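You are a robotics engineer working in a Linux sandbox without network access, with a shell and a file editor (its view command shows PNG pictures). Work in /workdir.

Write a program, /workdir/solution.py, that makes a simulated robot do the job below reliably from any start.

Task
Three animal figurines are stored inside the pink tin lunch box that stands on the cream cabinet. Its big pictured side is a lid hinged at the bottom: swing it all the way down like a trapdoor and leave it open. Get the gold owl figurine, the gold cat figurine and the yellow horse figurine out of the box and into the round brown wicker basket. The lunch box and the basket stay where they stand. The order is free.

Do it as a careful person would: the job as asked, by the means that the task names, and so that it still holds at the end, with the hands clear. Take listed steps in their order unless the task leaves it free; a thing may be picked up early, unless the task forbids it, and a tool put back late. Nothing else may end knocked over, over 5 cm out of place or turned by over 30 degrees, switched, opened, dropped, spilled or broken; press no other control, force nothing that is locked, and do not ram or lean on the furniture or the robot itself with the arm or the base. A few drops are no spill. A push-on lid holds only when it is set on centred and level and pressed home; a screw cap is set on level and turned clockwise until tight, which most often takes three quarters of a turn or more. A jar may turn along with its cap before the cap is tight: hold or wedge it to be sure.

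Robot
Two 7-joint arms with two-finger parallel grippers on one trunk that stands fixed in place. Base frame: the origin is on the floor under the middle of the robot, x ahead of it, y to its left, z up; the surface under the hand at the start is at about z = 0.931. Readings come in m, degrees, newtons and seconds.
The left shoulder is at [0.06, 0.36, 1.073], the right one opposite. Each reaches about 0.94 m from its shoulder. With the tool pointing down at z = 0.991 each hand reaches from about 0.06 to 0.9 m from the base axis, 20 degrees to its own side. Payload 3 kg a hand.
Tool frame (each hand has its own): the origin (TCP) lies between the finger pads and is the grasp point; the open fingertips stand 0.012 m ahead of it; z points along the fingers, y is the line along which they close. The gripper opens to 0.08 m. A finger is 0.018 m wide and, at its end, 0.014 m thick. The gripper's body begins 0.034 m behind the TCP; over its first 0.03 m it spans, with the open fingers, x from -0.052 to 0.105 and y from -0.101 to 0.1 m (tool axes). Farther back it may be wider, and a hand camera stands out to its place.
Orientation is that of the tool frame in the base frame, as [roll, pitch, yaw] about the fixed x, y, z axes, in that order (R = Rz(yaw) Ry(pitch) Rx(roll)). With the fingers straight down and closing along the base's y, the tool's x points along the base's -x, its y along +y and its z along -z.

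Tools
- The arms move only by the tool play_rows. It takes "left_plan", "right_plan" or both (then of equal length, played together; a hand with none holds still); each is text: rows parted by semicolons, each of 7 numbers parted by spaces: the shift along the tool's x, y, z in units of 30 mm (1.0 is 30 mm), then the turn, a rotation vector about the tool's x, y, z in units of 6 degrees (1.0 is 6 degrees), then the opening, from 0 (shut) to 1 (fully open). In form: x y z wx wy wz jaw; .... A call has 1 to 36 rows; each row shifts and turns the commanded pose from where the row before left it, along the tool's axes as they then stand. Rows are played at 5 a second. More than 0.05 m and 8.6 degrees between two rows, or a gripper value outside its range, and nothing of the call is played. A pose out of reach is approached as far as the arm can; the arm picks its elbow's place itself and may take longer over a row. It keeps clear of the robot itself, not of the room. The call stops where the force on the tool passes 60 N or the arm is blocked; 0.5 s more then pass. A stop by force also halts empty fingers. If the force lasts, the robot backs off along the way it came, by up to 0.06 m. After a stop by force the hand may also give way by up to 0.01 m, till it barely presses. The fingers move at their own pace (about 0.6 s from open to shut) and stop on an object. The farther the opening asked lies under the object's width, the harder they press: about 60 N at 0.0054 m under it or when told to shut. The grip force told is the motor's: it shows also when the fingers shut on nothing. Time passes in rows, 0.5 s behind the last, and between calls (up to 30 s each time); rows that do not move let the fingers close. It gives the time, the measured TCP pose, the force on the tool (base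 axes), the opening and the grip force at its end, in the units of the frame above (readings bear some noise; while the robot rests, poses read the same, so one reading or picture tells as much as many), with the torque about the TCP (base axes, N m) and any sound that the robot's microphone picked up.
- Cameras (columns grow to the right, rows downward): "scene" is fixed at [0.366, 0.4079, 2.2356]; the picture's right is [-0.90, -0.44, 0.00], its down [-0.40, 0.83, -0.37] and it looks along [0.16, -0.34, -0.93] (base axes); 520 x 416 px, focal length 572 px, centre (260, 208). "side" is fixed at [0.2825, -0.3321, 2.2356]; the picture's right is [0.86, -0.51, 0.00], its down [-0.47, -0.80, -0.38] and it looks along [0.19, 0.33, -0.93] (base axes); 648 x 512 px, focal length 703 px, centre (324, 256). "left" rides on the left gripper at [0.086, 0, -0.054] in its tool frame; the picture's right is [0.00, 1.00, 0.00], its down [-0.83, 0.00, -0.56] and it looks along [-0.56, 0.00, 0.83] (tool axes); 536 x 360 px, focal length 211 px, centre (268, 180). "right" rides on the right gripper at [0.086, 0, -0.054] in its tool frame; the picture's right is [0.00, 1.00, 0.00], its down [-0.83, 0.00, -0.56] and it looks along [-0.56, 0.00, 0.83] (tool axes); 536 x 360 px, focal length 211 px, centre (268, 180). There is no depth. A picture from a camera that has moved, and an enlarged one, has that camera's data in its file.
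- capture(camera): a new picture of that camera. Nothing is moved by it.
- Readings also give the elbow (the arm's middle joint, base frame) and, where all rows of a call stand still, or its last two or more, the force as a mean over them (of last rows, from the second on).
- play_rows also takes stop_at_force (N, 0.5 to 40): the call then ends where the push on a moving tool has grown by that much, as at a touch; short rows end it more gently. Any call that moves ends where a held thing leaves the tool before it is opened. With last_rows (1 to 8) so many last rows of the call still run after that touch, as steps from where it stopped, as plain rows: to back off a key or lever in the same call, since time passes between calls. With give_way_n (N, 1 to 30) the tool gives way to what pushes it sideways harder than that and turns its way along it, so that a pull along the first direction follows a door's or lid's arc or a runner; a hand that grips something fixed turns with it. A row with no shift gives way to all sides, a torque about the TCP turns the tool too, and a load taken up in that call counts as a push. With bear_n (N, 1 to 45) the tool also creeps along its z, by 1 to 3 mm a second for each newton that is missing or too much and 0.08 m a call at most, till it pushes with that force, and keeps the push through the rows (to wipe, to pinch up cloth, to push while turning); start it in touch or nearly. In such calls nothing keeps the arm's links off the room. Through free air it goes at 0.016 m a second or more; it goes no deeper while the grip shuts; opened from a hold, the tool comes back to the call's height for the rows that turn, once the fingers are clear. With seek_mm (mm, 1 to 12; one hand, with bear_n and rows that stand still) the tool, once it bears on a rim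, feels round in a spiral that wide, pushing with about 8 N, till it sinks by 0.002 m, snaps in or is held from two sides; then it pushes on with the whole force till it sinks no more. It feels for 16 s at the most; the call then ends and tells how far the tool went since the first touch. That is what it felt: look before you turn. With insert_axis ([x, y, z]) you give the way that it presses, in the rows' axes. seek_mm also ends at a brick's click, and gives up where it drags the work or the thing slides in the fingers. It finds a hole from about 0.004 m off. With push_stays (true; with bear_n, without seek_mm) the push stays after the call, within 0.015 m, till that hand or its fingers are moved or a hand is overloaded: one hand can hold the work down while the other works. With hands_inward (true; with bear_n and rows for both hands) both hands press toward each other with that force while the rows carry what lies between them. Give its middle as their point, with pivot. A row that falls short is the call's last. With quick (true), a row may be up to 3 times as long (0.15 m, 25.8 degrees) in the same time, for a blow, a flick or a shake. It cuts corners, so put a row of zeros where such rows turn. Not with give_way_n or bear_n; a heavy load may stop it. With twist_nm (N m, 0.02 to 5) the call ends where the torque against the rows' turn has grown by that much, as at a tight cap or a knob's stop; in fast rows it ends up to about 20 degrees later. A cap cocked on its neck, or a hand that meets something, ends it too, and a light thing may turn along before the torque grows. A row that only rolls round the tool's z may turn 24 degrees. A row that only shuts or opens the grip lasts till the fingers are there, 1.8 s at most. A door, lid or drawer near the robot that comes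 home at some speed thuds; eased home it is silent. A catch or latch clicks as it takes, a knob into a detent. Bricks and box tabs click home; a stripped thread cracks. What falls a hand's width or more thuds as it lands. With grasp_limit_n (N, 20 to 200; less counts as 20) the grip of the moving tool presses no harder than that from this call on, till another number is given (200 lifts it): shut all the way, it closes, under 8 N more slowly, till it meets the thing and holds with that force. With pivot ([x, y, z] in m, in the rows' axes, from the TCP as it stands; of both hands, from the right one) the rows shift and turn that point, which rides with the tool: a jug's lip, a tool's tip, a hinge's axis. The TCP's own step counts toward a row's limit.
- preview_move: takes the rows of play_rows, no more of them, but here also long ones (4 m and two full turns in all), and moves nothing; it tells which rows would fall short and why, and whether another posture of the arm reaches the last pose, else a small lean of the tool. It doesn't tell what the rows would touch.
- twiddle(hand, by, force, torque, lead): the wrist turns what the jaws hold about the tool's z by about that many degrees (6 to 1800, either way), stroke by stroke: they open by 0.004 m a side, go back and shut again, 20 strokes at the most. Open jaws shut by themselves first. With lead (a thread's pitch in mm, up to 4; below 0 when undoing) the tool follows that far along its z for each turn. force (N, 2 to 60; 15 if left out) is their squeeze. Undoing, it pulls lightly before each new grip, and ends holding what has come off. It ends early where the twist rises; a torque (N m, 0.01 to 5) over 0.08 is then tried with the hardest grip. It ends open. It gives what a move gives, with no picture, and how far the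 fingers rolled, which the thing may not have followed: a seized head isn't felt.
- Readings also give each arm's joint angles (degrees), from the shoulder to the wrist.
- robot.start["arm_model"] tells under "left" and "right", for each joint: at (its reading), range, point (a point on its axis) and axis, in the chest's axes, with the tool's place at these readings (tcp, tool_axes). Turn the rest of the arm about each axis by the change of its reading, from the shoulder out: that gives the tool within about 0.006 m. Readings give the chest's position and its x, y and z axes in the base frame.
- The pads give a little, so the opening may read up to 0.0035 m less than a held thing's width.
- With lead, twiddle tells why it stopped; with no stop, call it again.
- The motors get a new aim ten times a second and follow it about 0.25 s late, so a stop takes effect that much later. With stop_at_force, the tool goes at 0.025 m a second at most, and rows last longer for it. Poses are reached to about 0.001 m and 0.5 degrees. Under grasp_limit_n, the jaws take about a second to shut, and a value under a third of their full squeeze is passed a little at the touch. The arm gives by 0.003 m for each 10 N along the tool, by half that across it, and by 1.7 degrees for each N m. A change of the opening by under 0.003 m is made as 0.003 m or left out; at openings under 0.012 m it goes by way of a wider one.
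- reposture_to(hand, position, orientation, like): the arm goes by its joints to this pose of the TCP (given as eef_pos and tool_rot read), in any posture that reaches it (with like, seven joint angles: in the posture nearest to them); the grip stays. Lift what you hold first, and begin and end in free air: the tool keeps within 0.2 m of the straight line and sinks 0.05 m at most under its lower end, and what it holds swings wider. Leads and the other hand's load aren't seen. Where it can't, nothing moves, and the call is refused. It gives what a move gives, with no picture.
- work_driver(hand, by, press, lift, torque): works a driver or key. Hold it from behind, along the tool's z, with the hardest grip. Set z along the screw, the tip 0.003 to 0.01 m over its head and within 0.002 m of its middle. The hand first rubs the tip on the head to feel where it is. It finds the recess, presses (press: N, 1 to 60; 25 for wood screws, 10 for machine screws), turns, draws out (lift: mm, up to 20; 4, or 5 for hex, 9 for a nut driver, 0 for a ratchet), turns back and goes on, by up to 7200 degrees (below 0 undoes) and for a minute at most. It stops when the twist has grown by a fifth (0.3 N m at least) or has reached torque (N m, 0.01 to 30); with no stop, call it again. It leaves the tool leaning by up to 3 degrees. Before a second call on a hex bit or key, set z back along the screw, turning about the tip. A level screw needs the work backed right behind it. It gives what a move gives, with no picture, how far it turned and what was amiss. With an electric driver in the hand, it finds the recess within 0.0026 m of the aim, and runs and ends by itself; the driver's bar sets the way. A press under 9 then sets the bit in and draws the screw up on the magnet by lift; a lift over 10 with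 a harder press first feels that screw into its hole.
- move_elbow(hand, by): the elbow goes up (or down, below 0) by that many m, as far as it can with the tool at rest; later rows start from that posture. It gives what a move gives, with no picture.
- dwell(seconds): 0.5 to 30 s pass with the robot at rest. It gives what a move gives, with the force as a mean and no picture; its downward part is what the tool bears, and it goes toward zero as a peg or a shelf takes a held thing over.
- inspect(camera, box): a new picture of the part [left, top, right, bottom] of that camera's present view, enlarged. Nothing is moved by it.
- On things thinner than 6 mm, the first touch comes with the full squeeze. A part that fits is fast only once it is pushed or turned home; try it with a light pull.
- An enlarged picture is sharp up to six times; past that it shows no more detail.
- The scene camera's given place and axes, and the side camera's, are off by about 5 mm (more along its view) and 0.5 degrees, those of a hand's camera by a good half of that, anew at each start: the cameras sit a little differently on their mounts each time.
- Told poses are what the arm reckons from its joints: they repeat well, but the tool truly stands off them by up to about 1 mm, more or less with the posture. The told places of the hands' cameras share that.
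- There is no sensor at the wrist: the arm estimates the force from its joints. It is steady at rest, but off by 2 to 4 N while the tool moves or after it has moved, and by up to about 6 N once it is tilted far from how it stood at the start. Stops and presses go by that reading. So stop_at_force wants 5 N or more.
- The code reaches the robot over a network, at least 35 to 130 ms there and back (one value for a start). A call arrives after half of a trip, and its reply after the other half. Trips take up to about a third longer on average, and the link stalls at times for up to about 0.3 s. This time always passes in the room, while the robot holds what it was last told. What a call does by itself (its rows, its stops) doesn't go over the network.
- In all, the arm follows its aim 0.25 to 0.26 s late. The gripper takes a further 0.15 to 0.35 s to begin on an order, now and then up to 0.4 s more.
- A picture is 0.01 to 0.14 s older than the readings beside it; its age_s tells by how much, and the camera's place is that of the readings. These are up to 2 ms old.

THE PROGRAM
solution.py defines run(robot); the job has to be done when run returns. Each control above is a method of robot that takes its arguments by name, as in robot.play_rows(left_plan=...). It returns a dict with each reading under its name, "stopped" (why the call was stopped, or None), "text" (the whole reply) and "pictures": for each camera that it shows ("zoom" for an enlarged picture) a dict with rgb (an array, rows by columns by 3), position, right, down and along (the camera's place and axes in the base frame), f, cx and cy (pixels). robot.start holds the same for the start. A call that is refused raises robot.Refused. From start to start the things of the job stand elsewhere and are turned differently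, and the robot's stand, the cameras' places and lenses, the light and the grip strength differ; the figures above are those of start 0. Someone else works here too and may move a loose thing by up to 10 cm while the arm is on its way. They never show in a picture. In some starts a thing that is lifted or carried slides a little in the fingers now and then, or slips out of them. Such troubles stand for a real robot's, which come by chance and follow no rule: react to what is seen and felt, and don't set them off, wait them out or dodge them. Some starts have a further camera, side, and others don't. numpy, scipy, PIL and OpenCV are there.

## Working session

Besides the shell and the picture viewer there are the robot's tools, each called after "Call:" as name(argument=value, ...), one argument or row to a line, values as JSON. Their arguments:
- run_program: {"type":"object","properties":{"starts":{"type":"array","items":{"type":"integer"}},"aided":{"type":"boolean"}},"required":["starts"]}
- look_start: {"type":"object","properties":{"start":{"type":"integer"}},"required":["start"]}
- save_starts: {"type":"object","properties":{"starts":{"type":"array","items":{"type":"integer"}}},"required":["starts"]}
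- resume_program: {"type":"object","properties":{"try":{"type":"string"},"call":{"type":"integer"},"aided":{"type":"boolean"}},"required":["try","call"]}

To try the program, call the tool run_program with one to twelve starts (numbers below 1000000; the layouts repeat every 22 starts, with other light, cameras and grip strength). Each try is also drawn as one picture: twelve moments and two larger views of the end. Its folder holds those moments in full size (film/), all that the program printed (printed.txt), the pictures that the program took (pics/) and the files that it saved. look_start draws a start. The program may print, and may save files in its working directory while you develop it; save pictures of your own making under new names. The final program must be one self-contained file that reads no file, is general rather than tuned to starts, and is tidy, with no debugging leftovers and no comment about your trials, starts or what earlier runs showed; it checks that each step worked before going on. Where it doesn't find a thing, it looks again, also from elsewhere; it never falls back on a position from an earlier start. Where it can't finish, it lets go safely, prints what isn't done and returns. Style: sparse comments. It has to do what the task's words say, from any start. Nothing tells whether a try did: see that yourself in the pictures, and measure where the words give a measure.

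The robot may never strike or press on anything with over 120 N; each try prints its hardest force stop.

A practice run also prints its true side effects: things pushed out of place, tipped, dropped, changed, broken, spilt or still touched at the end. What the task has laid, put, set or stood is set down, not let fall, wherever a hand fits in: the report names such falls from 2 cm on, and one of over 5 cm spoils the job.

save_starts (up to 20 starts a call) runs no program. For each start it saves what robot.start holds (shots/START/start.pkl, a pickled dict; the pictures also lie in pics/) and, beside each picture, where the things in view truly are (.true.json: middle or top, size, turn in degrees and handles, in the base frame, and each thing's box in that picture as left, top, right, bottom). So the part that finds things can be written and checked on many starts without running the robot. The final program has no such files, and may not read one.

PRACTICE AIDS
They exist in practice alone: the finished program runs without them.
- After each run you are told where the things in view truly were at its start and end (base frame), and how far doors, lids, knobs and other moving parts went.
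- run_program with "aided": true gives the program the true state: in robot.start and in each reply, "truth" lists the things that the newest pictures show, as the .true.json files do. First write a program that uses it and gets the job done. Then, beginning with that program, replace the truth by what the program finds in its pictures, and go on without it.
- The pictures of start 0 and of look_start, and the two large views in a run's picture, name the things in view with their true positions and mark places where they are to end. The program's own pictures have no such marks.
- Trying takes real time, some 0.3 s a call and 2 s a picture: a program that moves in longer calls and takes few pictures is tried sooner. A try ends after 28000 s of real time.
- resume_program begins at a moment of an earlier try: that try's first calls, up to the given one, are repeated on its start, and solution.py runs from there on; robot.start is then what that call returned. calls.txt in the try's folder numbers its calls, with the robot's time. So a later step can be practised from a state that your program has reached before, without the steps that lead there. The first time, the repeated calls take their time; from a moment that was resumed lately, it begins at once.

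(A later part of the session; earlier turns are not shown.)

Call:
run_program(
  starts=[308,309,310,311,312,313,314,315,316,317,318],
)

```text
start 308: the program ran to its end; ended at 336 s after 239 calls; force stops 0; side effects: none; picture: runs/049_start308/film.png
truly, at the start (base frame, m): lunch box lid middle [0.722, 0.187, 1.021], turned to 7.0 degrees (shut 0.0, open 90.0); owl figurine middle [0.759, 0.251, 0.976], turned -92.0 degrees; wicker basket middle [0.591, -0.178, 0.978], turned 177.0 degrees; horse figurine middle [0.765, 0.186, 0.972], turned -92.0 degrees; cat figurine middle [0.756, 0.121, 0.979], turned -92.0 degrees; paperback book middle [0.538, 0.475, 1.064], turned -2.0 degrees; compact disc case middle [0.562, 0.551, 1.292], turned -89.0 degrees; paperback book middle [0.544, 0.498, 1.064], turned -2.0 degrees; paperback book middle [0.543, 0.521, 1.064], turned -2.0 degrees; paperback book middle [0.538, 0.544, 1.064], turned -2.0 degrees; paperback book middle [0.542, 0.569, 1.064], turned -2.0 degrees; paperback book middle [0.541, 0.592, 1.064], turned -2.0 degrees; paperback book middle [0.544, 0.617, 1.064], turned -2.0 degrees; paperback book middle [0.546, 0.64, 1.064], turned -2.0 degrees
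truly, at the end (base frame, m): lunch box lid middle [0.648, 0.19, 0.938], turned to 88.2 degrees (shut 0.0, open 90.0); owl figurine middle [0.559, -0.19, 0.978], turned -131.0 degrees; wicker basket middle [0.591, -0.178, 0.978], turned 177.0 degrees; horse figurine middle [0.599, -0.15, 0.974], turned -92.0 degrees; cat figurine middle [0.608, -0.207, 0.981], turned -91.0 degrees; paperback book middle [0.538, 0.475, 1.064], turned -2.0 degrees; compact disc case middle [0.562, 0.551, 1.292], turned -89.0 degrees; paperback book middle [0.544, 0.498, 1.064], turned -2.0 degrees; paperback book middle [0.543, 0.521, 1.064], turned -2.0 degrees; paperback book middle [0.538, 0.544, 1.064], turned -2.0 degrees; paperback book middle [0.542, 0.569, 1.064], turned -2.0 degrees; paperback book middle [0.541, 0.592, 1.064], turned -2.0 degrees; paperback book middle [0.544, 0.617, 1.064], turned -2.0 degrees; paperback book middle [0.546, 0.64, 1.064], turned -2.0 degrees
truly, parts that move: lunch box lid turns from 0 (shut) to 90 (open) degrees: 7 at the start, 7 to 88.2 on the way, 88.2 at the end

start 309: the program ran to its end; ended at 340 s after 230 calls; force stops 0; side effects: none; picture: runs/049_start309/film.png
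truly, at the start (base frame, m): lunch box lid middle [0.695, 0.133, 1.018], turned to 7.0 degrees (shut 0.0, open 90.0); owl figurine middle [0.737, 0.194, 0.971], turned -96.0 degrees; wicker basket middle [0.615, -0.194, 0.975], turned 30.0 degrees; horse figurine middle [0.738, 0.128, 0.968], turned -96.0 degrees; cat figurine middle [0.723, 0.064, 0.974], turned -96.0 degrees; paperback book middle [0.602, 0.498, 1.06], turned -6.0 degrees; paperback book middle [0.609, 0.521, 1.06], turned -6.0 degrees; paperback book middle [0.61, 0.544, 1.06], turned -6.0 degrees; paperback book middle [0.607, 0.567, 1.06], turned -6.0 degrees; paperback book middle [0.613, 0.592, 1.06], turned -6.0 degrees; paperback book middle [0.614, 0.615, 1.06], turned -6.0 degrees; lunch box middle [0.75, 0.127, 1.031], turned -96.0 degrees; paperback book middle [0.619, 0.64, 1.06], turned -6.0 degrees
truly, at the end (base frame, m): lunch box lid middle [0.621, 0.14, 0.934], turned to 88.2 degrees (shut 0.0, open 90.0); owl figurine middle [0.589, -0.217, 0.973], turned -95.0 degrees; wicker basket middle [0.615, -0.194, 0.975], turned 30.0 degrees; horse figurine middle [0.628, -0.165, 0.969], turned -95.0 degrees; cat figurine middle [0.639, -0.218, 0.976], turned -94.0 degrees; paperback book middle [0.602, 0.498, 1.06], turned -6.0 degrees; paperback book middle [0.609, 0.521, 1.06], turned -6.0 degrees; paperback book middle [0.61, 0.544, 1.06], turned -6.0 degrees; paperback book middle [0.607, 0.567, 1.06], turned -6.0 degrees; paperback book middle [0.613, 0.592, 1.06], turned -6.0 degrees; paperback book middle [0.614, 0.615, 1.06], turned -6.0 degrees
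truly, parts that move: lunch box lid turns from 0 (shut) to 90 (open) degrees: 7 at the start, 7 to 88.2 on the way, 88.2 at the end

start 310: the program ran to its end; ended at 399 s after 248 calls; force stops 0; side effects: none; picture: runs/049_start310/film.png
truly, at the start (base frame, m): lunch box lid middle [0.581, 0.17, 1.016], turned to 7.0 degrees (shut 0.0, open 90.0); owl figurine middle [0.612, 0.237, 0.97], turned -86.0 degrees; wicker basket middle [0.551, -0.086, 0.975], turned -165.0 degrees; horse figurine middle [0.625, 0.173, 0.966], turned -86.0 degrees; cat figurine middle [0.622, 0.107, 0.973], turned -86.0 degrees; paperback book middle [0.527, 0.52, 1.058], turned 4.0 degrees; compact disc case middle [0.543, 0.598, 1.275], turned -87.0 degrees; compact disc case middle [0.543, 0.598, 1.286], turned -83.0 degrees; compact disc case middle [0.543, 0.598, 1.298], turned -88.0 degrees; compact disc case middle [0.543, 0.598, 1.309], turned -89.0 degrees; paperback book middle [0.53, 0.543, 1.058], turned 4.0 degrees; paperback book middle [0.527, 0.566, 1.058], turned 4.0 degrees; lunch box middle [0.638, 0.174, 1.029], turned -86.0 degrees; paperback book middle [0.52, 0.589, 1.058], turned 4.0 degrees; paperback book middle [0.521, 0.614, 1.058], turned 4.0 degrees; paperback book middle [0.518, 0.637, 1.058], turned 4.0 degrees
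truly, at the end (base frame, m): lunch box lid middle [0.506, 0.165, 0.932], turned to 88.2 degrees (shut 0.0, open 90.0); owl figurine middle [0.517, -0.075, 0.972], turned -107.0 degrees; wicker basket middle [0.55, -0.085, 0.975], turned -166.0 degrees; horse figurine middle [0.56, -0.116, 0.968], turned -81.0 degrees; cat figurine middle [0.573, -0.065, 0.975], turned -86.0 degrees; paperback book middle [0.527, 0.52, 1.058], turned 4.0 degrees; compact disc case middle [0.543, 0.598, 1.275], turned -87.0 degrees; compact disc case middle [0.543, 0.598, 1.286], turned -83.0 degrees; compact disc case middle [0.543, 0.598, 1.298], turned -88.0 degrees; compact disc case middle [0.543, 0.598, 1.309], turned -89.0 degrees; paperback book middle [0.53, 0.543, 1.058], turned 4.0 degrees; paperback book middle [0.527, 0.566, 1.058], turned 4.0 degrees; paperback book middle [0.52, 0.589, 1.058], turned 4.0 degrees; paperback book middle [0.521, 0.614, 1.058], turned 4.0 degrees; paperback book middle [0.518, 0.637, 1.058], turned 4.0 degrees; paperback book middle [0.518, 0.662, 1.058], turned 4.0 degrees
truly, parts that move: lunch box lid turns from 0 (shut) to 90 (open) degrees: 7 at the start, 7 to 88.2 on the way, 88.2 at the end

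start 311: the program ran to its end; ended at 411 s after 275 calls; force stops 0; side effects: none; picture: runs/049_start311/film.png
truly, at the start (base frame, m): lunch box lid middle [0.623, 0.225, 1.031], turned to 7.2 degrees (shut 0.0, open 90.0); owl figurine middle [0.658, 0.29, 0.982], turned -90.0 degrees; wicker basket middle [0.823, -0.026, 0.986], turned -151.0 degrees; horse figurine middle [0.659, 0.225, 0.978], turned -90.0 degrees; cat figurine middle [0.659, 0.16, 0.985], turned -90.0 degrees; paperback book middle [0.542, 0.577, 1.071], turned 0.0 degrees; lunch box middle [0.68, 0.225, 1.045], turned -90.0 degrees; paperback book middle [0.546, 0.6, 1.071], turned 0.0 degrees
truly, at the end (base frame, m): lunch box lid middle [0.548, 0.224, 0.946], turned to 88.2 degrees (shut 0.0, open 90.0); owl figurine middle [0.849, -0.007, 0.984], turned -27.0 degrees; wicker basket middle [0.823, -0.025, 0.986], turned -151.0 degrees; horse figurine middle [0.832, -0.053, 0.98], turned -92.0 degrees; cat figurine middle [0.79, -0.012, 0.987], turned -110.0 degrees; paperback book middle [0.542, 0.577, 1.071], turned 0.0 degrees; paperback book middle [0.546, 0.6, 1.071], turned 0.0 degrees; paperback book middle [0.545, 0.624, 1.071], turned 0.0 degrees; compact disc case middle [0.563, 0.654, 1.299], turned -87.0 degrees; paperback book middle [0.539, 0.647, 1.071], turned 0.0 degrees; paperback book middle [0.542, 0.672, 1.071], turned 0.0 degrees; paperback book middle [0.54, 0.695, 1.071], turned 0.0 degrees; paperback book middle [0.542, 0.72, 1.071], turned 0.0 degrees
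truly, parts that move: lunch box lid turns from 0 (shut) to 90 (open) degrees: 7.2 at the start, 7.2 to 88.2 on the way, 88.2 at the end

start 312: the program ran to its end; ended at 404 s after 261 calls; force stops 0; side effects: none; picture: runs/049_start312/film.png
truly, at the start (base frame, m): lunch box lid middle [0.767, 0.038, 1.017], turned to 7.0 degrees (shut 0.0, open 90.0); owl figurine middle [0.808, 0.1, 0.971], turned -94.0 degrees; wicker basket middle [0.761, -0.239, 0.972], turned -166.0 degrees; horse figurine middle [0.811, 0.035, 0.967], turned -94.0 degrees; cat figurine middle [0.799, -0.029, 0.974], turned -94.0 degrees; compact disc case middle [0.635, 0.538, 1.307], turned -97.0 degrees; compact disc case middle [0.635, 0.538, 1.297], turned -96.0 degrees; compact disc case middle [0.635, 0.538, 1.286], turned -92.0 degrees; compact disc case middle [0.635, 0.538, 1.275], turned -96.0 degrees; paperback book middle [0.608, 0.463, 1.052], turned -4.0 degrees; paperback book middle [0.614, 0.486, 1.052], turned -4.0 degrees; paperback book middle [0.615, 0.509, 1.052], turned -4.0 degrees
truly, at the end (base frame, m): lunch box lid middle [0.691, 0.044, 0.932], turned to 88.2 degrees (shut 0.0, open 90.0); owl figurine middle [0.776, -0.268, 0.973], turned -92.0 degrees; wicker basket middle [0.762, -0.24, 0.972], turned -165.0 degrees; horse figurine middle [0.77, -0.21, 0.969], turned -100.0 degrees; cat figurine middle [0.726, -0.238, 0.976], turned -93.0 degrees; paperback book middle [0.608, 0.463, 1.052], turned -4.0 degrees; compact disc case middle [0.635, 0.538, 1.275], turned -96.0 degrees; compact disc case middle [0.635, 0.538, 1.286], turned -92.0 degrees; compact disc case middle [0.635, 0.538, 1.297], turned -96.0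 degrees; compact disc case middle [0.635, 0.538, 1.307], turned -97.0 degrees; paperback book middle [0.614, 0.486, 1.052], turned -4.0 degrees; paperback book middle [0.615, 0.509, 1.052], turned -4.0 degrees; paperback book middle [0.611, 0.533, 1.052], turned -4.0 degrees; paperback book middle [0.616, 0.557, 1.052], turned -4.0 degrees; paperback book middle [0.616, 0.581, 1.052], turned -4.0 degrees; paperback book middle [0.62, 0.605, 1.052], turned -4.0 degrees
truly, parts that move: lunch box lid turns from 0 (shut) to 90 (open) degrees: 7 at the start, 7 to 88.2 on the way, 88.2 at the end

start 313: the program ran to its end; ended at 689 s after 392 calls; force stops 0; side effects: none; picture: runs/049_start313/film.png
truly, at the start (base frame, m): lunch box lid middle [0.537, 0.092, 1.018], turned to 7.0 degrees (shut 0.0, open 90.0); owl figurine middle [0.575, 0.154, 0.975], turned -94.0 degrees; wicker basket middle [0.602, -0.223, 0.978], turned 134.0 degrees; horse figurine middle [0.578, 0.089, 0.971], turned -94.0 degrees; cat figurine middle [0.567, 0.025, 0.978], turned -94.0 degrees; paperback book middle [0.525, 0.447, 1.063], turned -4.0 degrees; lunch box middle [0.591, 0.088, 1.03], turned -94.0 degrees; paperback book middle [0.532, 0.47, 1.063], turned -4.0 degrees; paperback book middle [0.532, 0.493, 1.063], turned -4.0 degrees; paperback book middle [0.528, 0.517, 1.063], turned -4.0 degrees; paperback book middle [0.533, 0.541, 1.063], turned -4.0 degrees; paperback book middle [0.533, 0.564, 1.063], turned -4.0 degrees; paperback book middle [0.537, 0.589, 1.063], turned -4.0 degrees
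truly, at the end (base frame, m): lunch box lid middle [0.465, 0.098, 0.937], turned to 88.2 degrees (shut 0.0, open 90.0); owl figurine middle [0.583, -0.221, 0.954], turned 125.0 degrees; wicker basket middle [0.6, -0.225, 0.978], turned 136.0 degrees; horse figurine middle [0.634, -0.221, 0.973], turned -102.0 degrees; cat figurine middle [0.597, -0.254, 0.98], turned -88.0 degrees; paperback book middle [0.525, 0.447, 1.063], turned -4.0 degrees; paperback book middle [0.532, 0.47, 1.063], turned -4.0 degrees; paperback book middle [0.532, 0.493, 1.063], turned -4.0 degrees; paperback book middle [0.528, 0.517, 1.063], turned -4.0 degrees; paperback book middle [0.533, 0.541, 1.063], turned -4.0 degrees; paperback book middle [0.533, 0.564, 1.063], turned -4.0 degrees; paperback book middle [0.537, 0.589, 1.063], turned -4.0 degrees; paperback book middle [0.541, 0.612, 1.063], turned -4.0 degrees
truly, parts that move: lunch box lid turns from 0 (shut) to 90 (open) degrees: 7 at the start, 7 to 88.2 on the way, 88.2 at the end

start 314: the program ran to its end; ended at 434 s after 295 calls; force stops 0; side effects: none; picture: runs/049_start314/film.png
truly, at the start (base frame, m): lunch box lid middle [0.592, 0.112, 1.015], turned to 7.0 degrees (shut 0.0, open 90.0); owl figurine middle [0.631, 0.175, 0.97], turned -94.0 degrees; wicker basket middle [0.491, -0.219, 0.975], turned 17.0 degrees; horse figurine middle [0.635, 0.109, 0.966], turned -94.0 degrees; cat figurine middle [0.623, 0.045, 0.973], turned -94.0 degrees; paperback book middle [0.591, 0.466, 1.057], turned -4.0 degrees; lunch box middle [0.648, 0.108, 1.028], turned -94.0 degrees; paperback book middle [0.597, 0.488, 1.057], turned -4.0 degrees; paperback book middle [0.597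, 0.512, 1.057], turned -4.0 degrees; paperback book middle [0.593, 0.535, 1.057], turned -4.0 degrees; paperback book middle [0.598, 0.56, 1.057], turned -4.0 degrees; paperback book middle [0.597, 0.583, 1.057], turned -4.0 degrees
truly, at the end (base frame, m): lunch box lid middle [0.517, 0.118, 0.932], turned to 88.2 degrees (shut 0.0, open 90.0); owl figurine middle [0.484, -0.187, 0.972], turned -151.0 degrees; wicker basket middle [0.491, -0.222, 0.975], turned 18.0 degrees; horse figurine middle [0.514, -0.221, 0.968], turned -92.0 degrees; cat figurine middle [0.48, -0.256, 0.975], turned -41.0 degrees; paperback book middle [0.591, 0.466, 1.057], turned -4.0 degrees; paperback book middle [0.597, 0.488, 1.057], turned -4.0 degrees; paperback book middle [0.597, 0.512, 1.057], turned -4.0 degrees; paperback book middle [0.593, 0.535, 1.057], turned -4.0 degrees; paperback book middle [0.598, 0.56, 1.057], turned -4.0 degrees; paperback book middle [0.597, 0.583, 1.057], turned -4.0 degrees; paperback book middle [0.601, 0.608, 1.057], turned -4.0 degrees; paperback book middle [0.605, 0.631, 1.057], turned -4.0 degrees
truly, parts that move: lunch box lid turns from 0 (shut) to 90 (open) degrees: 7 at the start, 7 to 88.2 on the way, 88.2 at the end

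start 315: the program ran to its end; ended at 374 s after 231 calls; force stops 0; side effects: none; picture: runs/049_start315/film.png
truly, at the start (base frame, m): lunch box lid middle [0.835, 0.092, 1.012], turned to 7.0 degrees (shut 0.0, open 90.0); owl figurine middle [0.874, 0.154, 0.965], turned -94.0 degrees; wicker basket middle [0.81, -0.243, 0.97], turned 4.0 degrees; horse figurine middle [0.877, 0.089, 0.962], turned -94.0 degrees; cat figurine middle [0.864, 0.025, 0.968], turned -94.0 degrees; paperback book middle [0.621, 0.461, 1.052], turned -4.0 degrees; paperback book middle [0.627, 0.484, 1.052], turned -4.0 degrees; paperback book middle [0.627, 0.507, 1.052], turned -4.0 degrees; paperback book middle [0.623, 0.531, 1.052], turned -4.0 degrees; paperback book middle [0.628, 0.556, 1.052], turned -4.0 degrees; paperback book middle [0.628, 0.579, 1.052], turned -4.0 degrees; paperback book middle [0.633, 0.604, 1.052], turned -4.0 degrees; paperback book middle [0.636, 0.627, 1.052], turned -4.0 degrees
truly, at the end (base frame, m): lunch box lid middle [0.761, 0.098, 0.929], turned to 88.2 degrees (shut 0.0, open 90.0); owl figurine middle [0.805, -0.207, 0.967], turned -74.0 degrees; wicker basket middle [0.81, -0.243, 0.97], turned 4.0 degrees; horse figurine middle [0.837, -0.243, 0.963], turned -95.0 degrees; cat figurine middle [0.802, -0.27, 0.97], turned -72.0 degrees; paperback book middle [0.621, 0.461, 1.052], turned -4.0 degrees; paperback book middle [0.627, 0.484, 1.052], turned -4.0 degrees; paperback book middle [0.627, 0.507, 1.052], turned -4.0 degrees; paperback book middle [0.623, 0.531, 1.052], turned -4.0 degrees; paperback book middle [0.628, 0.556, 1.052], turned -4.0 degrees; paperback book middle [0.628,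 0.579, 1.052], turned -4.0 degrees
truly, parts that move: lunch box lid turns from 0 (shut) to 90 (open) degrees: 7 at the start, 7 to 88.2 on the way, 88.2 at the end

start 316: the program ran to its end; ended at 402 s after 272 calls; force stops 0; side effects: none; picture: runs/049_start316/film.png
truly, at the start (base frame, m): lunch box lid middle [0.706, 0.277, 1.018], turned to 7.0 degrees (shut 0.0, open 90.0); owl figurine middle [0.735, 0.344, 0.972], turned -86.0 degrees; wicker basket middle [0.849, -0.07, 0.975], turned -46.0 degrees; horse figurine middle [0.748, 0.28, 0.968], turned -86.0 degrees; cat figurine middle [0.745, 0.214, 0.975], turned -86.0 degrees; paperback book middle [0.492, 0.55, 1.057], turned 4.0 degrees; paperback book middle [0.495, 0.574, 1.057], turned 4.0 degrees; paperback book middle [0.492, 0.597, 1.057], turned 4.0 degrees; paperback book middle [0.485, 0.619, 1.057], turned 4.0 degrees; paperback book middle [0.486, 0.645, 1.057], turned 4.0 degrees; paperback book middle [0.483, 0.668, 1.057], turned 4.0 degrees; paperback book middle [0.483, 0.693, 1.057], turned 4.0 degrees
truly, at the end (base frame, m): lunch box lid middle [0.631, 0.271, 0.935], turned to 88.2 degrees (shut 0.0, open 90.0); owl figurine middle [0.85, -0.038, 0.973], turned -46.0 degrees; wicker basket middle [0.844, -0.07, 0.975], turned -47.0 degrees; horse figurine middle [0.804, -0.068, 0.97], turned -85.0 degrees; cat figurine middle [0.848, -0.097, 0.976], turned -103.0 degrees; paperback book middle [0.492, 0.55, 1.057], turned 4.0 degrees; paperback book middle [0.495, 0.574, 1.057], turned 4.0 degrees; paperback book middle [0.492, 0.597, 1.057], turned 4.0 degrees; paperback book middle [0.485, 0.619, 1.057], turned 4.0 degrees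; paperback book middle [0.486, 0.645, 1.057], turned 4.0 degrees; paperback book middle [0.483, 0.668, 1.057], turned 4.0 degrees; paperback book middle [0.483, 0.693, 1.057], turned 4.0 degrees; paperback book middle [0.483, 0.716, 1.057], turned 4.0 degrees
truly, parts that move: lunch box lid turns from 0 (shut) to 90 (open) degrees: 7 at the start, 7 to 88.2 on the way, 88.2 at the end

start 317: the program ran to its end; ended at 319 s after 218 calls; force stops 0; side effects: none; picture: runs/049_start317/film.png
truly, at the start (base frame, m): lunch box lid middle [0.713, 0.105, 1.017], turned to 7.0 degrees (shut 0.0, open 90.0); owl figurine middle [0.749, 0.169, 0.973], turned -92.0 degrees; wicker basket middle [0.691, -0.188, 0.978], turned 18.0 degrees; horse figurine middle [0.754, 0.104, 0.97], turned -92.0 degrees; cat figurine middle [0.746, 0.039, 0.977], turned -92.0 degrees; paperback book middle [0.571, 0.463, 1.062], turned -2.0 degrees; paperback book middle [0.576, 0.486, 1.062], turned -2.0 degrees; paperback book middle [0.576, 0.51, 1.062], turned -2.0 degrees; paperback book middle [0.571, 0.533, 1.062], turned -2.0 degrees; paperback book middle [0.575, 0.558, 1.062], turned -2.0 degrees; paperback book middle [0.574, 0.581, 1.062], turned -2.0 degrees
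truly, at the end (base frame, m): lunch box lid middle [0.641, 0.107, 0.935], turned to 88.2 degrees (shut 0.0, open 90.0); owl figurine middle [0.684, -0.152, 0.976], turned -71.0 degrees; wicker basket middle [0.689, -0.188, 0.978], turned 19.0 degrees; horse figurine middle [0.714, -0.188, 0.972], turned -91.0 degrees; cat figurine middle [0.681, -0.223, 0.979], turned -131.0 degrees; paperback book middle [0.571, 0.463, 1.062], turned -2.0 degrees; paperback book middle [0.576, 0.486, 1.062], turned -2.0 degrees; paperback book middle [0.576, 0.51, 1.062], turned -2.0 degrees; paperback book middle [0.571, 0.533, 1.062], turned -2.0 degrees; paperback book middle [0.575, 0.558, 1.062], turned -2.0 degrees; paperback book middle [0.574, 0.581, 1.062], turned -2.0 degrees; paperback book middle [0.577, 0.606, 1.062], turned -2.0 degrees; paperback book middle [0.58, 0.629, 1.062], turned -2.0 degrees
truly, parts that move: lunch box lid turns from 0 (shut) to 90 (open) degrees: 7 at the start, 7 to 88.2 on the way, 88.2 at the end

start 318: the program ran to its end; ended at 353 s after 247 calls; force stops 0; side effects: none; picture: runs/049_start318/film.png
truly, at the start (base frame, m): lunch box lid middle [0.575, 0.214, 1.02], turned to 7.0 degrees (shut 0.0, open 90.0); owl figurine middle [0.605, 0.28, 0.977], turned -88.0 degrees; wicker basket middle [0.846, -0.091, 0.983], turned -147.0 degrees; cat figurine middle [0.612, 0.151, 0.981], turned -88.0 degrees; paperback book middle [0.522, 0.565, 1.064], turned 2.0 degrees; lunch box middle [0.628, 0.216, 1.032], turned -88.0 degrees; paperback book middle [0.526, 0.589, 1.064], turned 2.0 degrees; paperback book middle [0.524, 0.612, 1.064], turned 2.0 degrees
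truly, at the end (base frame, m): lunch box lid middle [0.503, 0.211, 0.94], turned to 88.2 degrees (shut 0.0, open 90.0); owl figurine middle [0.849, -0.059, 0.98], turned -105.0 degrees; wicker basket middle [0.843, -0.091, 0.983], turned -148.0 degrees; horse figurine middle [0.804, -0.091, 0.976], turned -90.0 degrees; cat figurine middle [0.848, -0.116, 0.983], turned -124.0 degrees; paperback book middle [0.522, 0.565, 1.064], turned 2.0 degrees; paperback book middle [0.526, 0.589, 1.064], turned 2.0 degrees; paperback book middle [0.524, 0.612, 1.064], turned 2.0 degrees; paperback book middle [0.517, 0.635, 1.064], turned 2.0 degrees; paperback book middle [0.519, 0.66, 1.064], turned 2.0 degrees; paperback book middle [0.516, 0.683, 1.064], turned 2.0 degrees; paperback book middle [0.518, 0.708, 1.064], turned 2.0 degrees; paperback book middle [0.519, 0.731, 1.064], turned 2.0 degrees
truly, parts that move: lunch box lid turns from 0 (shut) to 90 (open) degrees: 7 at the start, 7 to 88.2 on the way, 88.2 at the end
```

Call:
run_program(
  starts=[319,320,321,322,323,324,325,326,327,328,329],
)

```text
start 319: the program ran to its end; ended at 449 s after 275 calls; force stops 0; side effects: none; picture: runs/050_start319/film.png
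truly, at the start (base frame, m): lunch box lid middle [0.839, 0.192, 1.015], turned to 7.0 degrees (shut 0.0, open 90.0); owl figurine middle [0.876, 0.256, 0.969], turned -92.0 degrees; wicker basket middle [0.775, -0.11, 0.972], turned -139.0 degrees; horse figurine middle [0.882, 0.19, 0.965], turned -92.0 degrees; cat figurine middle [0.872, 0.126, 0.972], turned -92.0 degrees; paperback book middle [0.591, 0.552, 1.056], turned -2.0 degrees; paperback book middle [0.597, 0.575, 1.056], turned -2.0 degrees; paperback book middle [0.596, 0.598, 1.056], turned -2.0 degrees
truly, at the end (base frame, m): lunch box lid middle [0.765, 0.194, 0.932], turned to 88.2 degrees (shut 0.0, open 90.0); owl figurine middle [0.806, -0.096, 0.971], turned -86.0 degrees; wicker basket middle [0.775, -0.109, 0.972], turned -139.0 degrees; horse figurine middle [0.748, -0.122, 0.94], turned 23.0 degrees; cat figurine middle [0.761, -0.079, 0.974], turned -128.0 degrees; paperback book middle [0.591, 0.552, 1.056], turned -2.0 degrees; paperback book middle [0.597, 0.575, 1.056], turned -2.0 degrees; paperback book middle [0.596, 0.598, 1.056], turned -2.0 degrees; paperback book middle [0.591, 0.621, 1.056], turned -2.0 degrees; paperback book middle [0.595, 0.646, 1.056], turned -2.0 degrees; paperback book middle [0.594, 0.669, 1.056], turned -2.0 degrees
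truly, parts that move: lunch box lid turns from 0 (shut) to 90 (open) degrees: 7 at the start, 7 to 88.2 on the way, 88.2 at the end

start 320: the program ran to its end; ended at 353 s after 223 calls; force stops 0; side effects: none; picture: runs/050_start320/film.png
truly, at the start (base frame, m): lunch box lid middle [0.762, 0.084, 1.022], turned to 7.0 degrees (shut 0.0, open 90.0); owl figurine middle [0.801, 0.146, 0.976], turned -94.0 degrees; wicker basket middle [0.855, -0.146, 0.982], turned -13.0 degrees; horse figurine middle [0.805, 0.081, 0.972], turned -94.0 degrees; cat figurine middle [0.793, 0.017, 0.979], turned -94.0 degrees; paperback book middle [0.595, 0.482, 1.063], turned -4.0 degrees; paperback book middle [0.601, 0.505, 1.063], turned -4.0 degrees; paperback book middle [0.601, 0.528, 1.063], turned -4.0 degrees; paperback book middle [0.596, 0.551, 1.063], turned -4.0 degrees; paperback book middle [0.601, 0.576, 1.063], turned -4.0 degrees
truly, at the end (base frame, m): lunch box lid middle [0.687, 0.088, 0.939], turned to 88.2 degrees (shut 0.0, open 90.0); owl figurine middle [0.869, -0.12, 0.978], turned -34.0 degrees; wicker basket middle [0.853, -0.147, 0.982], turned -11.0 degrees; horse figurine middle [0.817, -0.147, 0.974], turned -91.0 degrees; cat figurine middle [0.868, -0.173, 0.981], turned -95.0 degrees; paperback book middle [0.595, 0.482, 1.063], turned -4.0 degrees; paperback book middle [0.601, 0.505, 1.063], turned -4.0 degrees; paperback book middle [0.601, 0.528, 1.063], turned -4.0 degrees; paperback book middle [0.596, 0.551, 1.063], turned -4.0 degrees; paperback book middle [0.601, 0.576, 1.063], turned -4.0 degrees; paperback book middle [0.601, 0.599, 1.063], turned -4.0 degrees; paperback book middle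 [0.605, 0.624, 1.063], turned -4.0 degrees; paperback book middle [0.608, 0.647, 1.063], turned -4.0 degrees
truly, parts that move: lunch box lid turns from 0 (shut) to 90 (open) degrees: 7 at the start, 7 to 88.2 on the way, 88.2 at the end

start 321: the program ran to its end; ended at 388 s after 249 calls; force stops 0; side effects: none; picture: runs/050_start321/film.png
truly, at the start (base frame, m): lunch box lid middle [0.664, 0.254, 1.024], turned to 7.0 degrees (shut 0.0, open 90.0); owl figurine middle [0.691, 0.322, 0.979], turned -84.0 degrees; wicker basket middle [0.614, -0.055, 0.982], turned 62.0 degrees; horse figurine middle [0.706, 0.258, 0.976], turned -84.0 degrees; cat figurine middle [0.707, 0.193, 0.983], turned -84.0 degrees; paperback book middle [0.468, 0.587, 1.065], turned 6.0 degrees; paperback book middle [0.47, 0.61, 1.065], turned 6.0 degrees; paperback book middle [0.466, 0.633, 1.065], turned 6.0 degrees; paperback book middle [0.458, 0.656, 1.065], turned 6.0 degrees; paperback book middle [0.459, 0.681, 1.065], turned 6.0 degrees; lunch box middle [0.719, 0.26, 1.037], turned -84.0 degrees; paperback book middle [0.454, 0.704, 1.065], turned 6.0 degrees
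truly, at the end (base frame, m): lunch box lid middle [0.591, 0.246, 0.942], turned to 88.2 degrees (shut 0.0, open 90.0); owl figurine middle [0.582, -0.056, 0.981], turned -39.0 degrees; wicker basket middle [0.614, -0.055, 0.982], turned 62.0 degrees; horse figurine middle [0.62, -0.08, 0.977], turned -82.0 degrees; cat figurine middle [0.628, -0.028, 0.984], turned -79.0 degrees; paperback book middle [0.468, 0.587, 1.065], turned 6.0 degrees; paperback book middle [0.47, 0.61, 1.065], turned 6.0 degrees; compact disc case middle [0.481, 0.666, 1.295], turned -81.0 degrees; paperback book middle [0.466, 0.633, 1.065], turned 6.0 degrees; paperback book middle [0.458, 0.656, 1.065], turned 6.0 degrees; paperback book middle [0.459, 0.681, 1.065], turned 6.0 degrees; paperback book middle [0.454, 0.704, 1.065], turned 6.0 degrees; paperback book middle [0.454, 0.729, 1.065], turned 6.0 degrees; paperback book middle [0.453, 0.752, 1.065], turned 6.0 degrees
truly, parts that move: lunch box lid turns from 0 (shut) to 90 (open) degrees: 7 at the start, 7 to 88.2 on the way, 88.2 at the end

start 322: the program ran to its end; ended at 362 s after 244 calls; force stops 0; side effects: none; picture: runs/050_start322/film.png
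truly, at the start (base frame, m): lunch box lid middle [0.767, 0.081, 1.014], turned to 7.0 degrees (shut 0.0, open 90.0); owl figurine middle [0.808, 0.143, 0.97], turned -95.0 degrees; wicker basket middle [0.583, -0.144, 0.972], turned 159.0 degrees; horse figurine middle [0.81, 0.077, 0.966], turned -95.0 degrees; cat figurine middle [0.798, 0.013, 0.973], turned -95.0 degrees; compact disc case middle [0.635, 0.495, 1.274], turned -97.0 degrees; paperback book middle [0.606, 0.42, 1.056], turned -5.0 degrees; paperback book middle [0.613, 0.443, 1.056], turned -5.0 degrees; paperback book middle [0.614, 0.466, 1.056], turned -5.0 degrees; paperback book middle [0.61, 0.49, 1.056], turned -5.0 degrees; paperback book middle [0.616, 0.514, 1.056], turned -5.0 degrees; lunch box middle [0.823, 0.076, 1.027], turned -95.0 degrees; paperback book middle [0.616, 0.538, 1.056], turned -5.0 degrees
truly, at the end (base frame, m): lunch box lid middle [0.693, 0.089, 0.931], turned to 88.2 degrees (shut 0.0, open 90.0); owl figurine middle [0.572, -0.112, 0.972], turned -120.0 degrees; wicker basket middle [0.58, -0.146, 0.972], turned 162.0 degrees; horse figurine middle [0.603, -0.143, 0.968], turned -94.0 degrees; cat figurine middle [0.571, -0.179, 0.975], turned -72.0 degrees; compact disc case middle [0.635, 0.495, 1.274], turned -97.0 degrees; paperback book middle [0.606, 0.42, 1.056], turned -5.0 degrees; paperback book middle [0.613, 0.443, 1.056], turned -5.0 degrees; paperback book middle [0.61, 0.49, 1.056], turned -5.0 degrees; paperback book middle [0.614, 0.466, 1.056], turned -5.0 degrees; paperback book middle [0.616, 0.514, 1.056], turned -5.0 degrees; paperback book middle [0.616, 0.538, 1.056], turned -5.0 degrees; paperback book middle [0.621, 0.562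, 1.056], turned -5.0 degrees; paperback book middle [0.625, 0.585, 1.056], turned -5.0 degrees
truly, parts that move: lunch box lid turns from 0 (shut) to 90 (open) degrees: 7 at the start, 7 to 88.2 on the way, 88.2 at the end

start 323: the program ran to its end; ended at 402 s after 253 calls; force stops 0; side effects: none; picture: runs/050_start323/film.png
truly, at the start (base frame, m): lunch box lid middle [0.617, 0.129, 1.016], turned to 7.0 degrees (shut 0.0, open 90.0); owl figurine middle [0.652, 0.194, 0.97], turned -90.0 degrees; wicker basket middle [0.547, -0.125, 0.975], turned 159.0 degrees; horse figurine middle [0.66, 0.129, 0.966], turned -90.0 degrees; cat figurine middle [0.652, 0.064, 0.973], turned -90.0 degrees; paperback book middle [0.584, 0.482, 1.053], turned 0.0 degrees; paperback book middle [0.588, 0.505, 1.053], turned 0.0 degrees; paperback book middle [0.587, 0.528, 1.053], turned 0.0 degrees; paperback book middle [0.581, 0.551, 1.053], turned 0.0 degrees; lunch box middle [0.673, 0.129, 1.029], turned -90.0 degrees; paperback book middle [0.584, 0.576, 1.053], turned 0.0 degrees; paperback book middle [0.582, 0.6, 1.053], turned 0.0 degrees; paperback book middle [0.585, 0.625, 1.053], turned 0.0 degrees; paperback book middle [0.587, 0.648, 1.053], turned 0.0 degrees
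truly, at the end (base frame, m): lunch box lid middle [0.542, 0.128, 0.932], turned to 88.2 degrees (shut 0.0, open 90.0); owl figurine middle [0.542, -0.164, 0.972], turned -71.0 degrees; wicker basket middle [0.547, -0.125, 0.975], turned 159.0 degrees; horse figurine middle [0.571, -0.126, 0.968], turned -90.0 degrees; cat figurine middle [0.538, -0.09, 0.975], turned -131.0 degrees; paperback book middle [0.584, 0.482, 1.053], turned 0.0 degrees; paperback book middle [0.588, 0.505, 1.053], turned 0.0 degrees; paperback book middle [0.587, 0.528, 1.053], turned 0.0 degrees; paperback book middle [0.581, 0.551, 1.053], turned 0.0 degrees; paperback book middle [0.584, 0.576, 1.053], turned 0.0 degrees; paperback book middle [0.582, 0.6, 1.053], turned 0.0 degrees; paperback book middle [0.585, 0.625, 1.053], turned 0.0 degrees; paperback book middle [0.587, 0.648, 1.053], turned 0.0 degrees
truly, parts that move: lunch box lid turns from 0 (shut) to 90 (open) degrees: 7 at the start, 7 to 88.2 on the way, 88.2 at the end

start 324: the program ran to its end; ended at 433 s after 269 calls; force stops 5, the hardest at 90 N; side effects: none; picture: runs/050_start324/film.png
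truly, at the start (base frame, m): lunch box lid middle [0.652, 0.126, 1.015], turned to 7.0 degrees (shut 0.0, open 90.0); owl figurine middle [0.687, 0.19, 0.971], turned -90.0 degrees; wicker basket middle [0.653, -0.167, 0.974], turned 17.0 degrees; horse figurine middle [0.695, 0.125, 0.967], turned -90.0 degrees; cat figurine middle [0.687, 0.06, 0.974], turned -90.0 degrees; paperback book middle [0.564, 0.479, 1.055], turned 0.0 degrees; paperback book middle [0.569, 0.502, 1.055], turned 0.0 degrees; compact disc case middle [0.586, 0.556, 1.288], turned -88.0 degrees; paperback book middle [0.568, 0.525, 1.055], turned 0.0 degrees; lunch box middle [0.707, 0.125, 1.028], turned -90.0 degrees; paperback book middle [0.562, 0.549, 1.055], turned 0.0 degrees; paperback book middle [0.565, 0.574, 1.055], turned 0.0 degrees; paperback book middle [0.564, 0.597, 1.055], turned 0.0 degrees; paperback book middle [0.566, 0.622, 1.055], turned 0.0 degrees; paperback book middle [0.568, 0.645, 1.055], turned 0.0 degrees
truly, at the end (base frame, m): lunch box lid middle [0.578, 0.126, 0.933], turned to 88.2 degrees (shut 0.0, open 90.0); owl figurine middle [0.677, -0.148, 0.972], turned -89.0 degrees; wicker basket middle [0.653, -0.167, 0.974], turned 17.0 degrees; horse figurine middle [0.662, -0.192, 0.969], turned -90.0 degrees; cat figurine middle [0.622, -0.156, 0.976], turned -91.0 degrees; compact disc case middle [0.586, 0.556, 1.277], turned -92.0 degrees; compact disc case middle [0.586, 0.556, 1.288], turned -88.0 degrees; paperback book middle [0.564, 0.479, 1.055], turned 0.0 degrees; compact disc case middle [0.586, 0.556, 1.299], turned -92.0 degrees; paperback book middle [0.569, 0.502, 1.055], turned 0.0 degrees; paperback book middle [0.568, 0.525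, 1.055], turned 0.0 degrees; paperback book middle [0.562, 0.549, 1.055], turned 0.0 degrees; paperback book middle [0.565, 0.574, 1.055], turned 0.0 degrees; paperback book middle [0.564, 0.597, 1.055], turned 0.0 degrees; paperback book middle [0.566, 0.622, 1.055], turned 0.0 degrees; paperback book middle [0.568, 0.645, 1.055], turned 0.0 degrees
truly, parts that move: lunch box lid turns from 0 (shut) to 90 (open) degrees: 7 at the start, 7 to 88.2 on the way, 88.2 at the end

start 325: the program ran to its end; ended at 409 s after 267 calls; force stops 0; side effects: none; picture: runs/050_start325/film.png
truly, at the start (base frame, m): lunch box lid middle [0.771, 0.131, 1.024], turned to 7.0 degrees (shut 0.0, open 90.0); owl figurine middle [0.803, 0.197, 0.979], turned -89.0 degrees; wicker basket middle [0.806, -0.117, 0.986], turned 44.0 degrees; horse figurine middle [0.812, 0.132, 0.975], turned -89.0 degrees; cat figurine middle [0.806, 0.067, 0.982], turned -89.0 degrees; paperback book middle [0.57, 0.542, 1.068], turned 1.0 degrees; paperback book middle [0.575, 0.565, 1.068], turned 1.0 degrees; paperback book middle [0.573, 0.588, 1.068], turned 1.0 degrees; paperback book middle [0.567, 0.611, 1.068], turned 1.0 degrees
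truly, at the end (base frame, m): lunch box lid middle [0.699, 0.13, 0.943], turned to 88.2 degrees (shut 0.0, open 90.0); owl figurine middle [0.82, -0.092, 0.981], turned -49.0 degrees; wicker basket middle [0.806, -0.117, 0.986], turned 44.0 degrees; horse figurine middle [0.77, -0.117, 0.977], turned -87.0 degrees; cat figurine middle [0.815, -0.149, 0.984], turned -125.0 degrees; paperback book middle [0.57, 0.542, 1.068], turned 1.0 degrees; paperback book middle [0.575, 0.565, 1.068], turned 1.0 degrees; paperback book middle [0.573, 0.588, 1.068], turned 1.0 degrees; paperback book middle [0.567, 0.611, 1.068], turned 1.0 degrees; paperback book middle [0.57, 0.636, 1.068], turned 1.0 degrees; paperback book middle [0.567, 0.659, 1.068], turned 1.0 degrees; paperback book middle [0.569, 0.684, 1.068], turned 1.0 degrees
truly, parts that move: lunch box lid turns from 0 (shut) to 90 (open) degrees: 7 at the start, 7 to 88.2 on the way, 88.2 at the end

start 326: the program ran to its end; ended at 344 s after 232 calls; force stops 0; side effects: none; picture: runs/050_start326/film.png
truly, at the start (base frame, m): lunch box lid middle [0.688, 0.279, 1.009], turned to 7.0 degrees (shut 0.0, open 90.0); owl figurine middle [0.719, 0.345, 0.967], turned -88.0 degrees; wicker basket middle [0.625, -0.097, 0.971], turned 177.0 degrees; horse figurine middle [0.729, 0.28, 0.963], turned -88.0 degrees; cat figurine middle [0.726, 0.215, 0.97], turned -88.0 degrees; compact disc case middle [0.501, 0.63, 1.302], turned -91.0 degrees; compact disc case middle [0.501, 0.63, 1.292], turned -89.0 degrees; compact disc case middle [0.501, 0.63, 1.282], turned -85.0 degrees; compact disc case middle [0.501, 0.63, 1.271], turned -89.0 degrees; paperback book middle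 [0.483, 0.552, 1.053], turned 2.0 degrees; paperback book middle [0.487, 0.575, 1.053], turned 2.0 degrees; paperback book middle [0.484, 0.598, 1.053], turned 2.0 degrees; paperback book middle [0.478, 0.621, 1.053], turned 2.0 degrees; paperback book middle [0.48, 0.647, 1.053], turned 2.0 degrees; paperback book middle [0.477, 0.67, 1.053], turned 2.0 degrees
truly, at the end (base frame, m): lunch box lid middle [0.615, 0.276, 0.928], turned to 88.2 degrees (shut 0.0, open 90.0); owl figurine middle [0.652, -0.077, 0.969], turned -87.0 degrees; wicker basket middle [0.625, -0.097, 0.971], turned 177.0 degrees; horse figurine middle [0.636, -0.123, 0.965], turned -106.0 degrees; cat figurine middle [0.598, -0.078, 0.972], turned -88.0 degrees; paperback book middle [0.483, 0.552, 1.053], turned 2.0 degrees; compact disc case middle [0.501, 0.63, 1.271], turned -89.0 degrees; compact disc case middle [0.501, 0.63, 1.282], turned -85.0 degrees; compact disc case middle [0.501, 0.63, 1.292], turned -89.0 degrees; compact disc case middle [0.501, 0.63, 1.302], turned -91.0 degrees; paperback book middle [0.487, 0.575, 1.053], turned 2.0 degrees; paperback book middle [0.484, 0.598, 1.053], turned 2.0 degrees; paperback book middle [0.478, 0.621, 1.053], turned 2.0 degrees; paperback book middle [0.48, 0.647, 1.053], turned 2.0 degrees; paperback book middle [0.477, 0.67, 1.053], turned 2.0 degrees; paperback book middle [0.478, 0.695, 1.053], turned 2.0 degrees
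truly, parts that move: lunch box lid turns from 0 (shut) to 90 (open) degrees: 7 at the start, 7 to 88.2 on the way, 88.2 at the end

start 327: the program ran to its end; ended at 322 s after 223 calls; force stops 0; side effects: none; picture: runs/050_start327/film.png
truly, at the start (base frame, m): lunch box lid middle [0.758, -0.327, 1.021], turned to 7.0 degrees (shut 0.0, open 90.0); owl figurine middle [0.824, -0.297, 0.977], turned -128.0 degrees; wicker basket middle [0.461, -0.486, 0.982], turned -142.0 degrees; horse figurine middle [0.79, -0.353, 0.973], turned -128.0 degrees; cat figurine middle [0.745, -0.4, 0.98], turned -128.0 degrees; paperback book middle [0.758, 0.122, 1.064], turned -38.0 degrees; paperback book middle [0.776, 0.137, 1.064], turned -38.0 degrees; paperback book middle [0.789, 0.156, 1.064], turned -38.0 degrees; paperback book middle [0.799, 0.178, 1.064], turned -38.0 degrees; paperback book middle [0.817, 0.196, 1.064], turned -38.0 degrees; paperback book middle [0.83, 0.215, 1.064], turned -38.0 degrees; paperback book middle [0.847, 0.233, 1.064], turned -38.0 degrees; paperback book middle [0.863, 0.25, 1.064], turned -38.0 degrees
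truly, at the end (base frame, m): lunch box lid middle [0.7, -0.281, 0.939], turned to 88.2 degrees (shut 0.0, open 90.0); owl figurine middle [0.422, -0.477, 0.983], turned -169.0 degrees; wicker basket middle [0.46, -0.486, 0.982], turned -142.0 degrees; horse figurine middle [0.47, -0.508, 0.975], turned -129.0 degrees; cat figurine middle [0.463, -0.455, 0.982], turned -128.0 degrees
truly, parts that move: lunch box lid turns from 0 (shut) to 90 (open) degrees: 7 at the start, 7 to 88.2 on the way, 88.2 at the end

start 328: the program ran to its end; ended at 392 s after 241 calls; force stops 0; side effects: none; picture: runs/050_start328/film.png
truly, at the start (base frame, m): lunch box lid middle [0.652, 0.189, 1.021], turned to 7.1 degrees (shut 0.0, open 90.0); owl figurine middle [0.686, 0.254, 0.977], turned -90.0 degrees; wicker basket middle [0.667, -0.104, 0.98], turned -36.0 degrees; horse figurine middle [0.694, 0.189, 0.974], turned -90.0 degrees; cat figurine middle [0.688, 0.124, 0.981], turned -90.0 degrees; paperback book middle [0.497, 0.541, 1.062], turned 0.0 degrees; paperback book middle [0.502, 0.564, 1.062], turned 0.0 degrees; paperback book middle [0.5, 0.587, 1.062], turned 0.0 degrees; paperback book middle [0.494, 0.61, 1.062], turned 0.0 degrees; lunch box middle [0.706, 0.189, 1.034], turned -90.0 degrees; paperback book middle [0.498, 0.635, 1.062], turned 0.0 degrees; paperback book middle [0.496, 0.659, 1.062], turned 0.0 degrees
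truly, at the end (base frame, m): lunch box lid middle [0.579, 0.188, 0.94], turned to 88.2 degrees (shut 0.0, open 90.0); owl figurine middle [0.646, -0.131, 0.979], turned -89.0 degrees; wicker basket middle [0.666, -0.103, 0.98], turned -37.0 degrees; horse figurine middle [0.691, -0.103, 0.975], turned -92.0 degrees; cat figurine middle [0.661, -0.07, 0.982], turned -91.0 degrees; paperback book middle [0.497, 0.541, 1.062], turned 0.0 degrees; paperback book middle [0.502, 0.564, 1.062], turned 0.0 degrees; paperback book middle [0.5, 0.587, 1.062], turned 0.0 degrees; paperback book middle [0.494, 0.61, 1.062], turned 0.0 degrees; paperback book middle [0.498, 0.635, 1.062], turned 0.0 degrees; paperback book middle [0.496, 0.659, 1.062], turned 0.0 degrees
truly, parts that move: lunch box lid turns from 0 (shut) to 90 (open) degrees: 7.1 at the start, 7.1 to 88.2 on the way, 88.2 at the end

start 329: the program ran to its end; ended at 395 s after 253 calls; force stops 0; side effects: none; picture: runs/050_start329/film.png
truly, at the start (base frame, m): lunch box lid middle [0.712, 0.062, 1.01], turned to 7.0 degrees (shut 0.0, open 90.0); owl figurine middle [0.75, 0.124, 0.969], turned -95.0 degrees; wicker basket middle [0.561, -0.226, 0.971], turned -168.0 degrees; horse figurine middle [0.753, 0.059, 0.965], turned -95.0 degrees; cat figurine middle [0.742, -0.005, 0.972], turned -95.0 degrees; paperback book middle [0.551, 0.467, 1.054], turned -5.0 degrees; paperback book middle [0.557, 0.49, 1.054], turned -5.0 degrees; lunch box middle [0.766, 0.058, 1.022], turned -95.0 degrees
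truly, at the end (base frame, m): lunch box lid middle [0.64, 0.068, 0.93], turned to 88.2 degrees (shut 0.0, open 90.0); owl figurine middle [0.534, -0.204, 0.971], turned -87.0 degrees; wicker basket middle [0.561, -0.226, 0.971], turned -168.0 degrees; horse figurine middle [0.573, -0.256, 0.967], turned -90.0 degrees; cat figurine middle [0.589, -0.204, 0.974], turned -99.0 degrees; paperback book middle [0.551, 0.467, 1.054], turned -5.0 degrees; paperback book middle [0.557, 0.49, 1.054], turned -5.0 degrees; paperback book middle [0.558, 0.513, 1.054], turned -5.0 degrees; paperback book middle [0.554, 0.537, 1.054], turned -5.0 degrees; paperback book middle [0.559, 0.562, 1.054], turned -5.0 degrees; paperback book middle [0.559, 0.585, 1.054], turned -5.0 degrees; paperback book middle [0.564, 0.61, 1.054], turned -5.0 degrees; paperback book middle [0.567, 0.633, 1.054], turned -5.0 degrees
truly, parts that move: lunch box lid turns from 0 (shut) to 90 (open) degrees: 7 at the start, 7 to 88.2 on the way, 88.2 at the end
```

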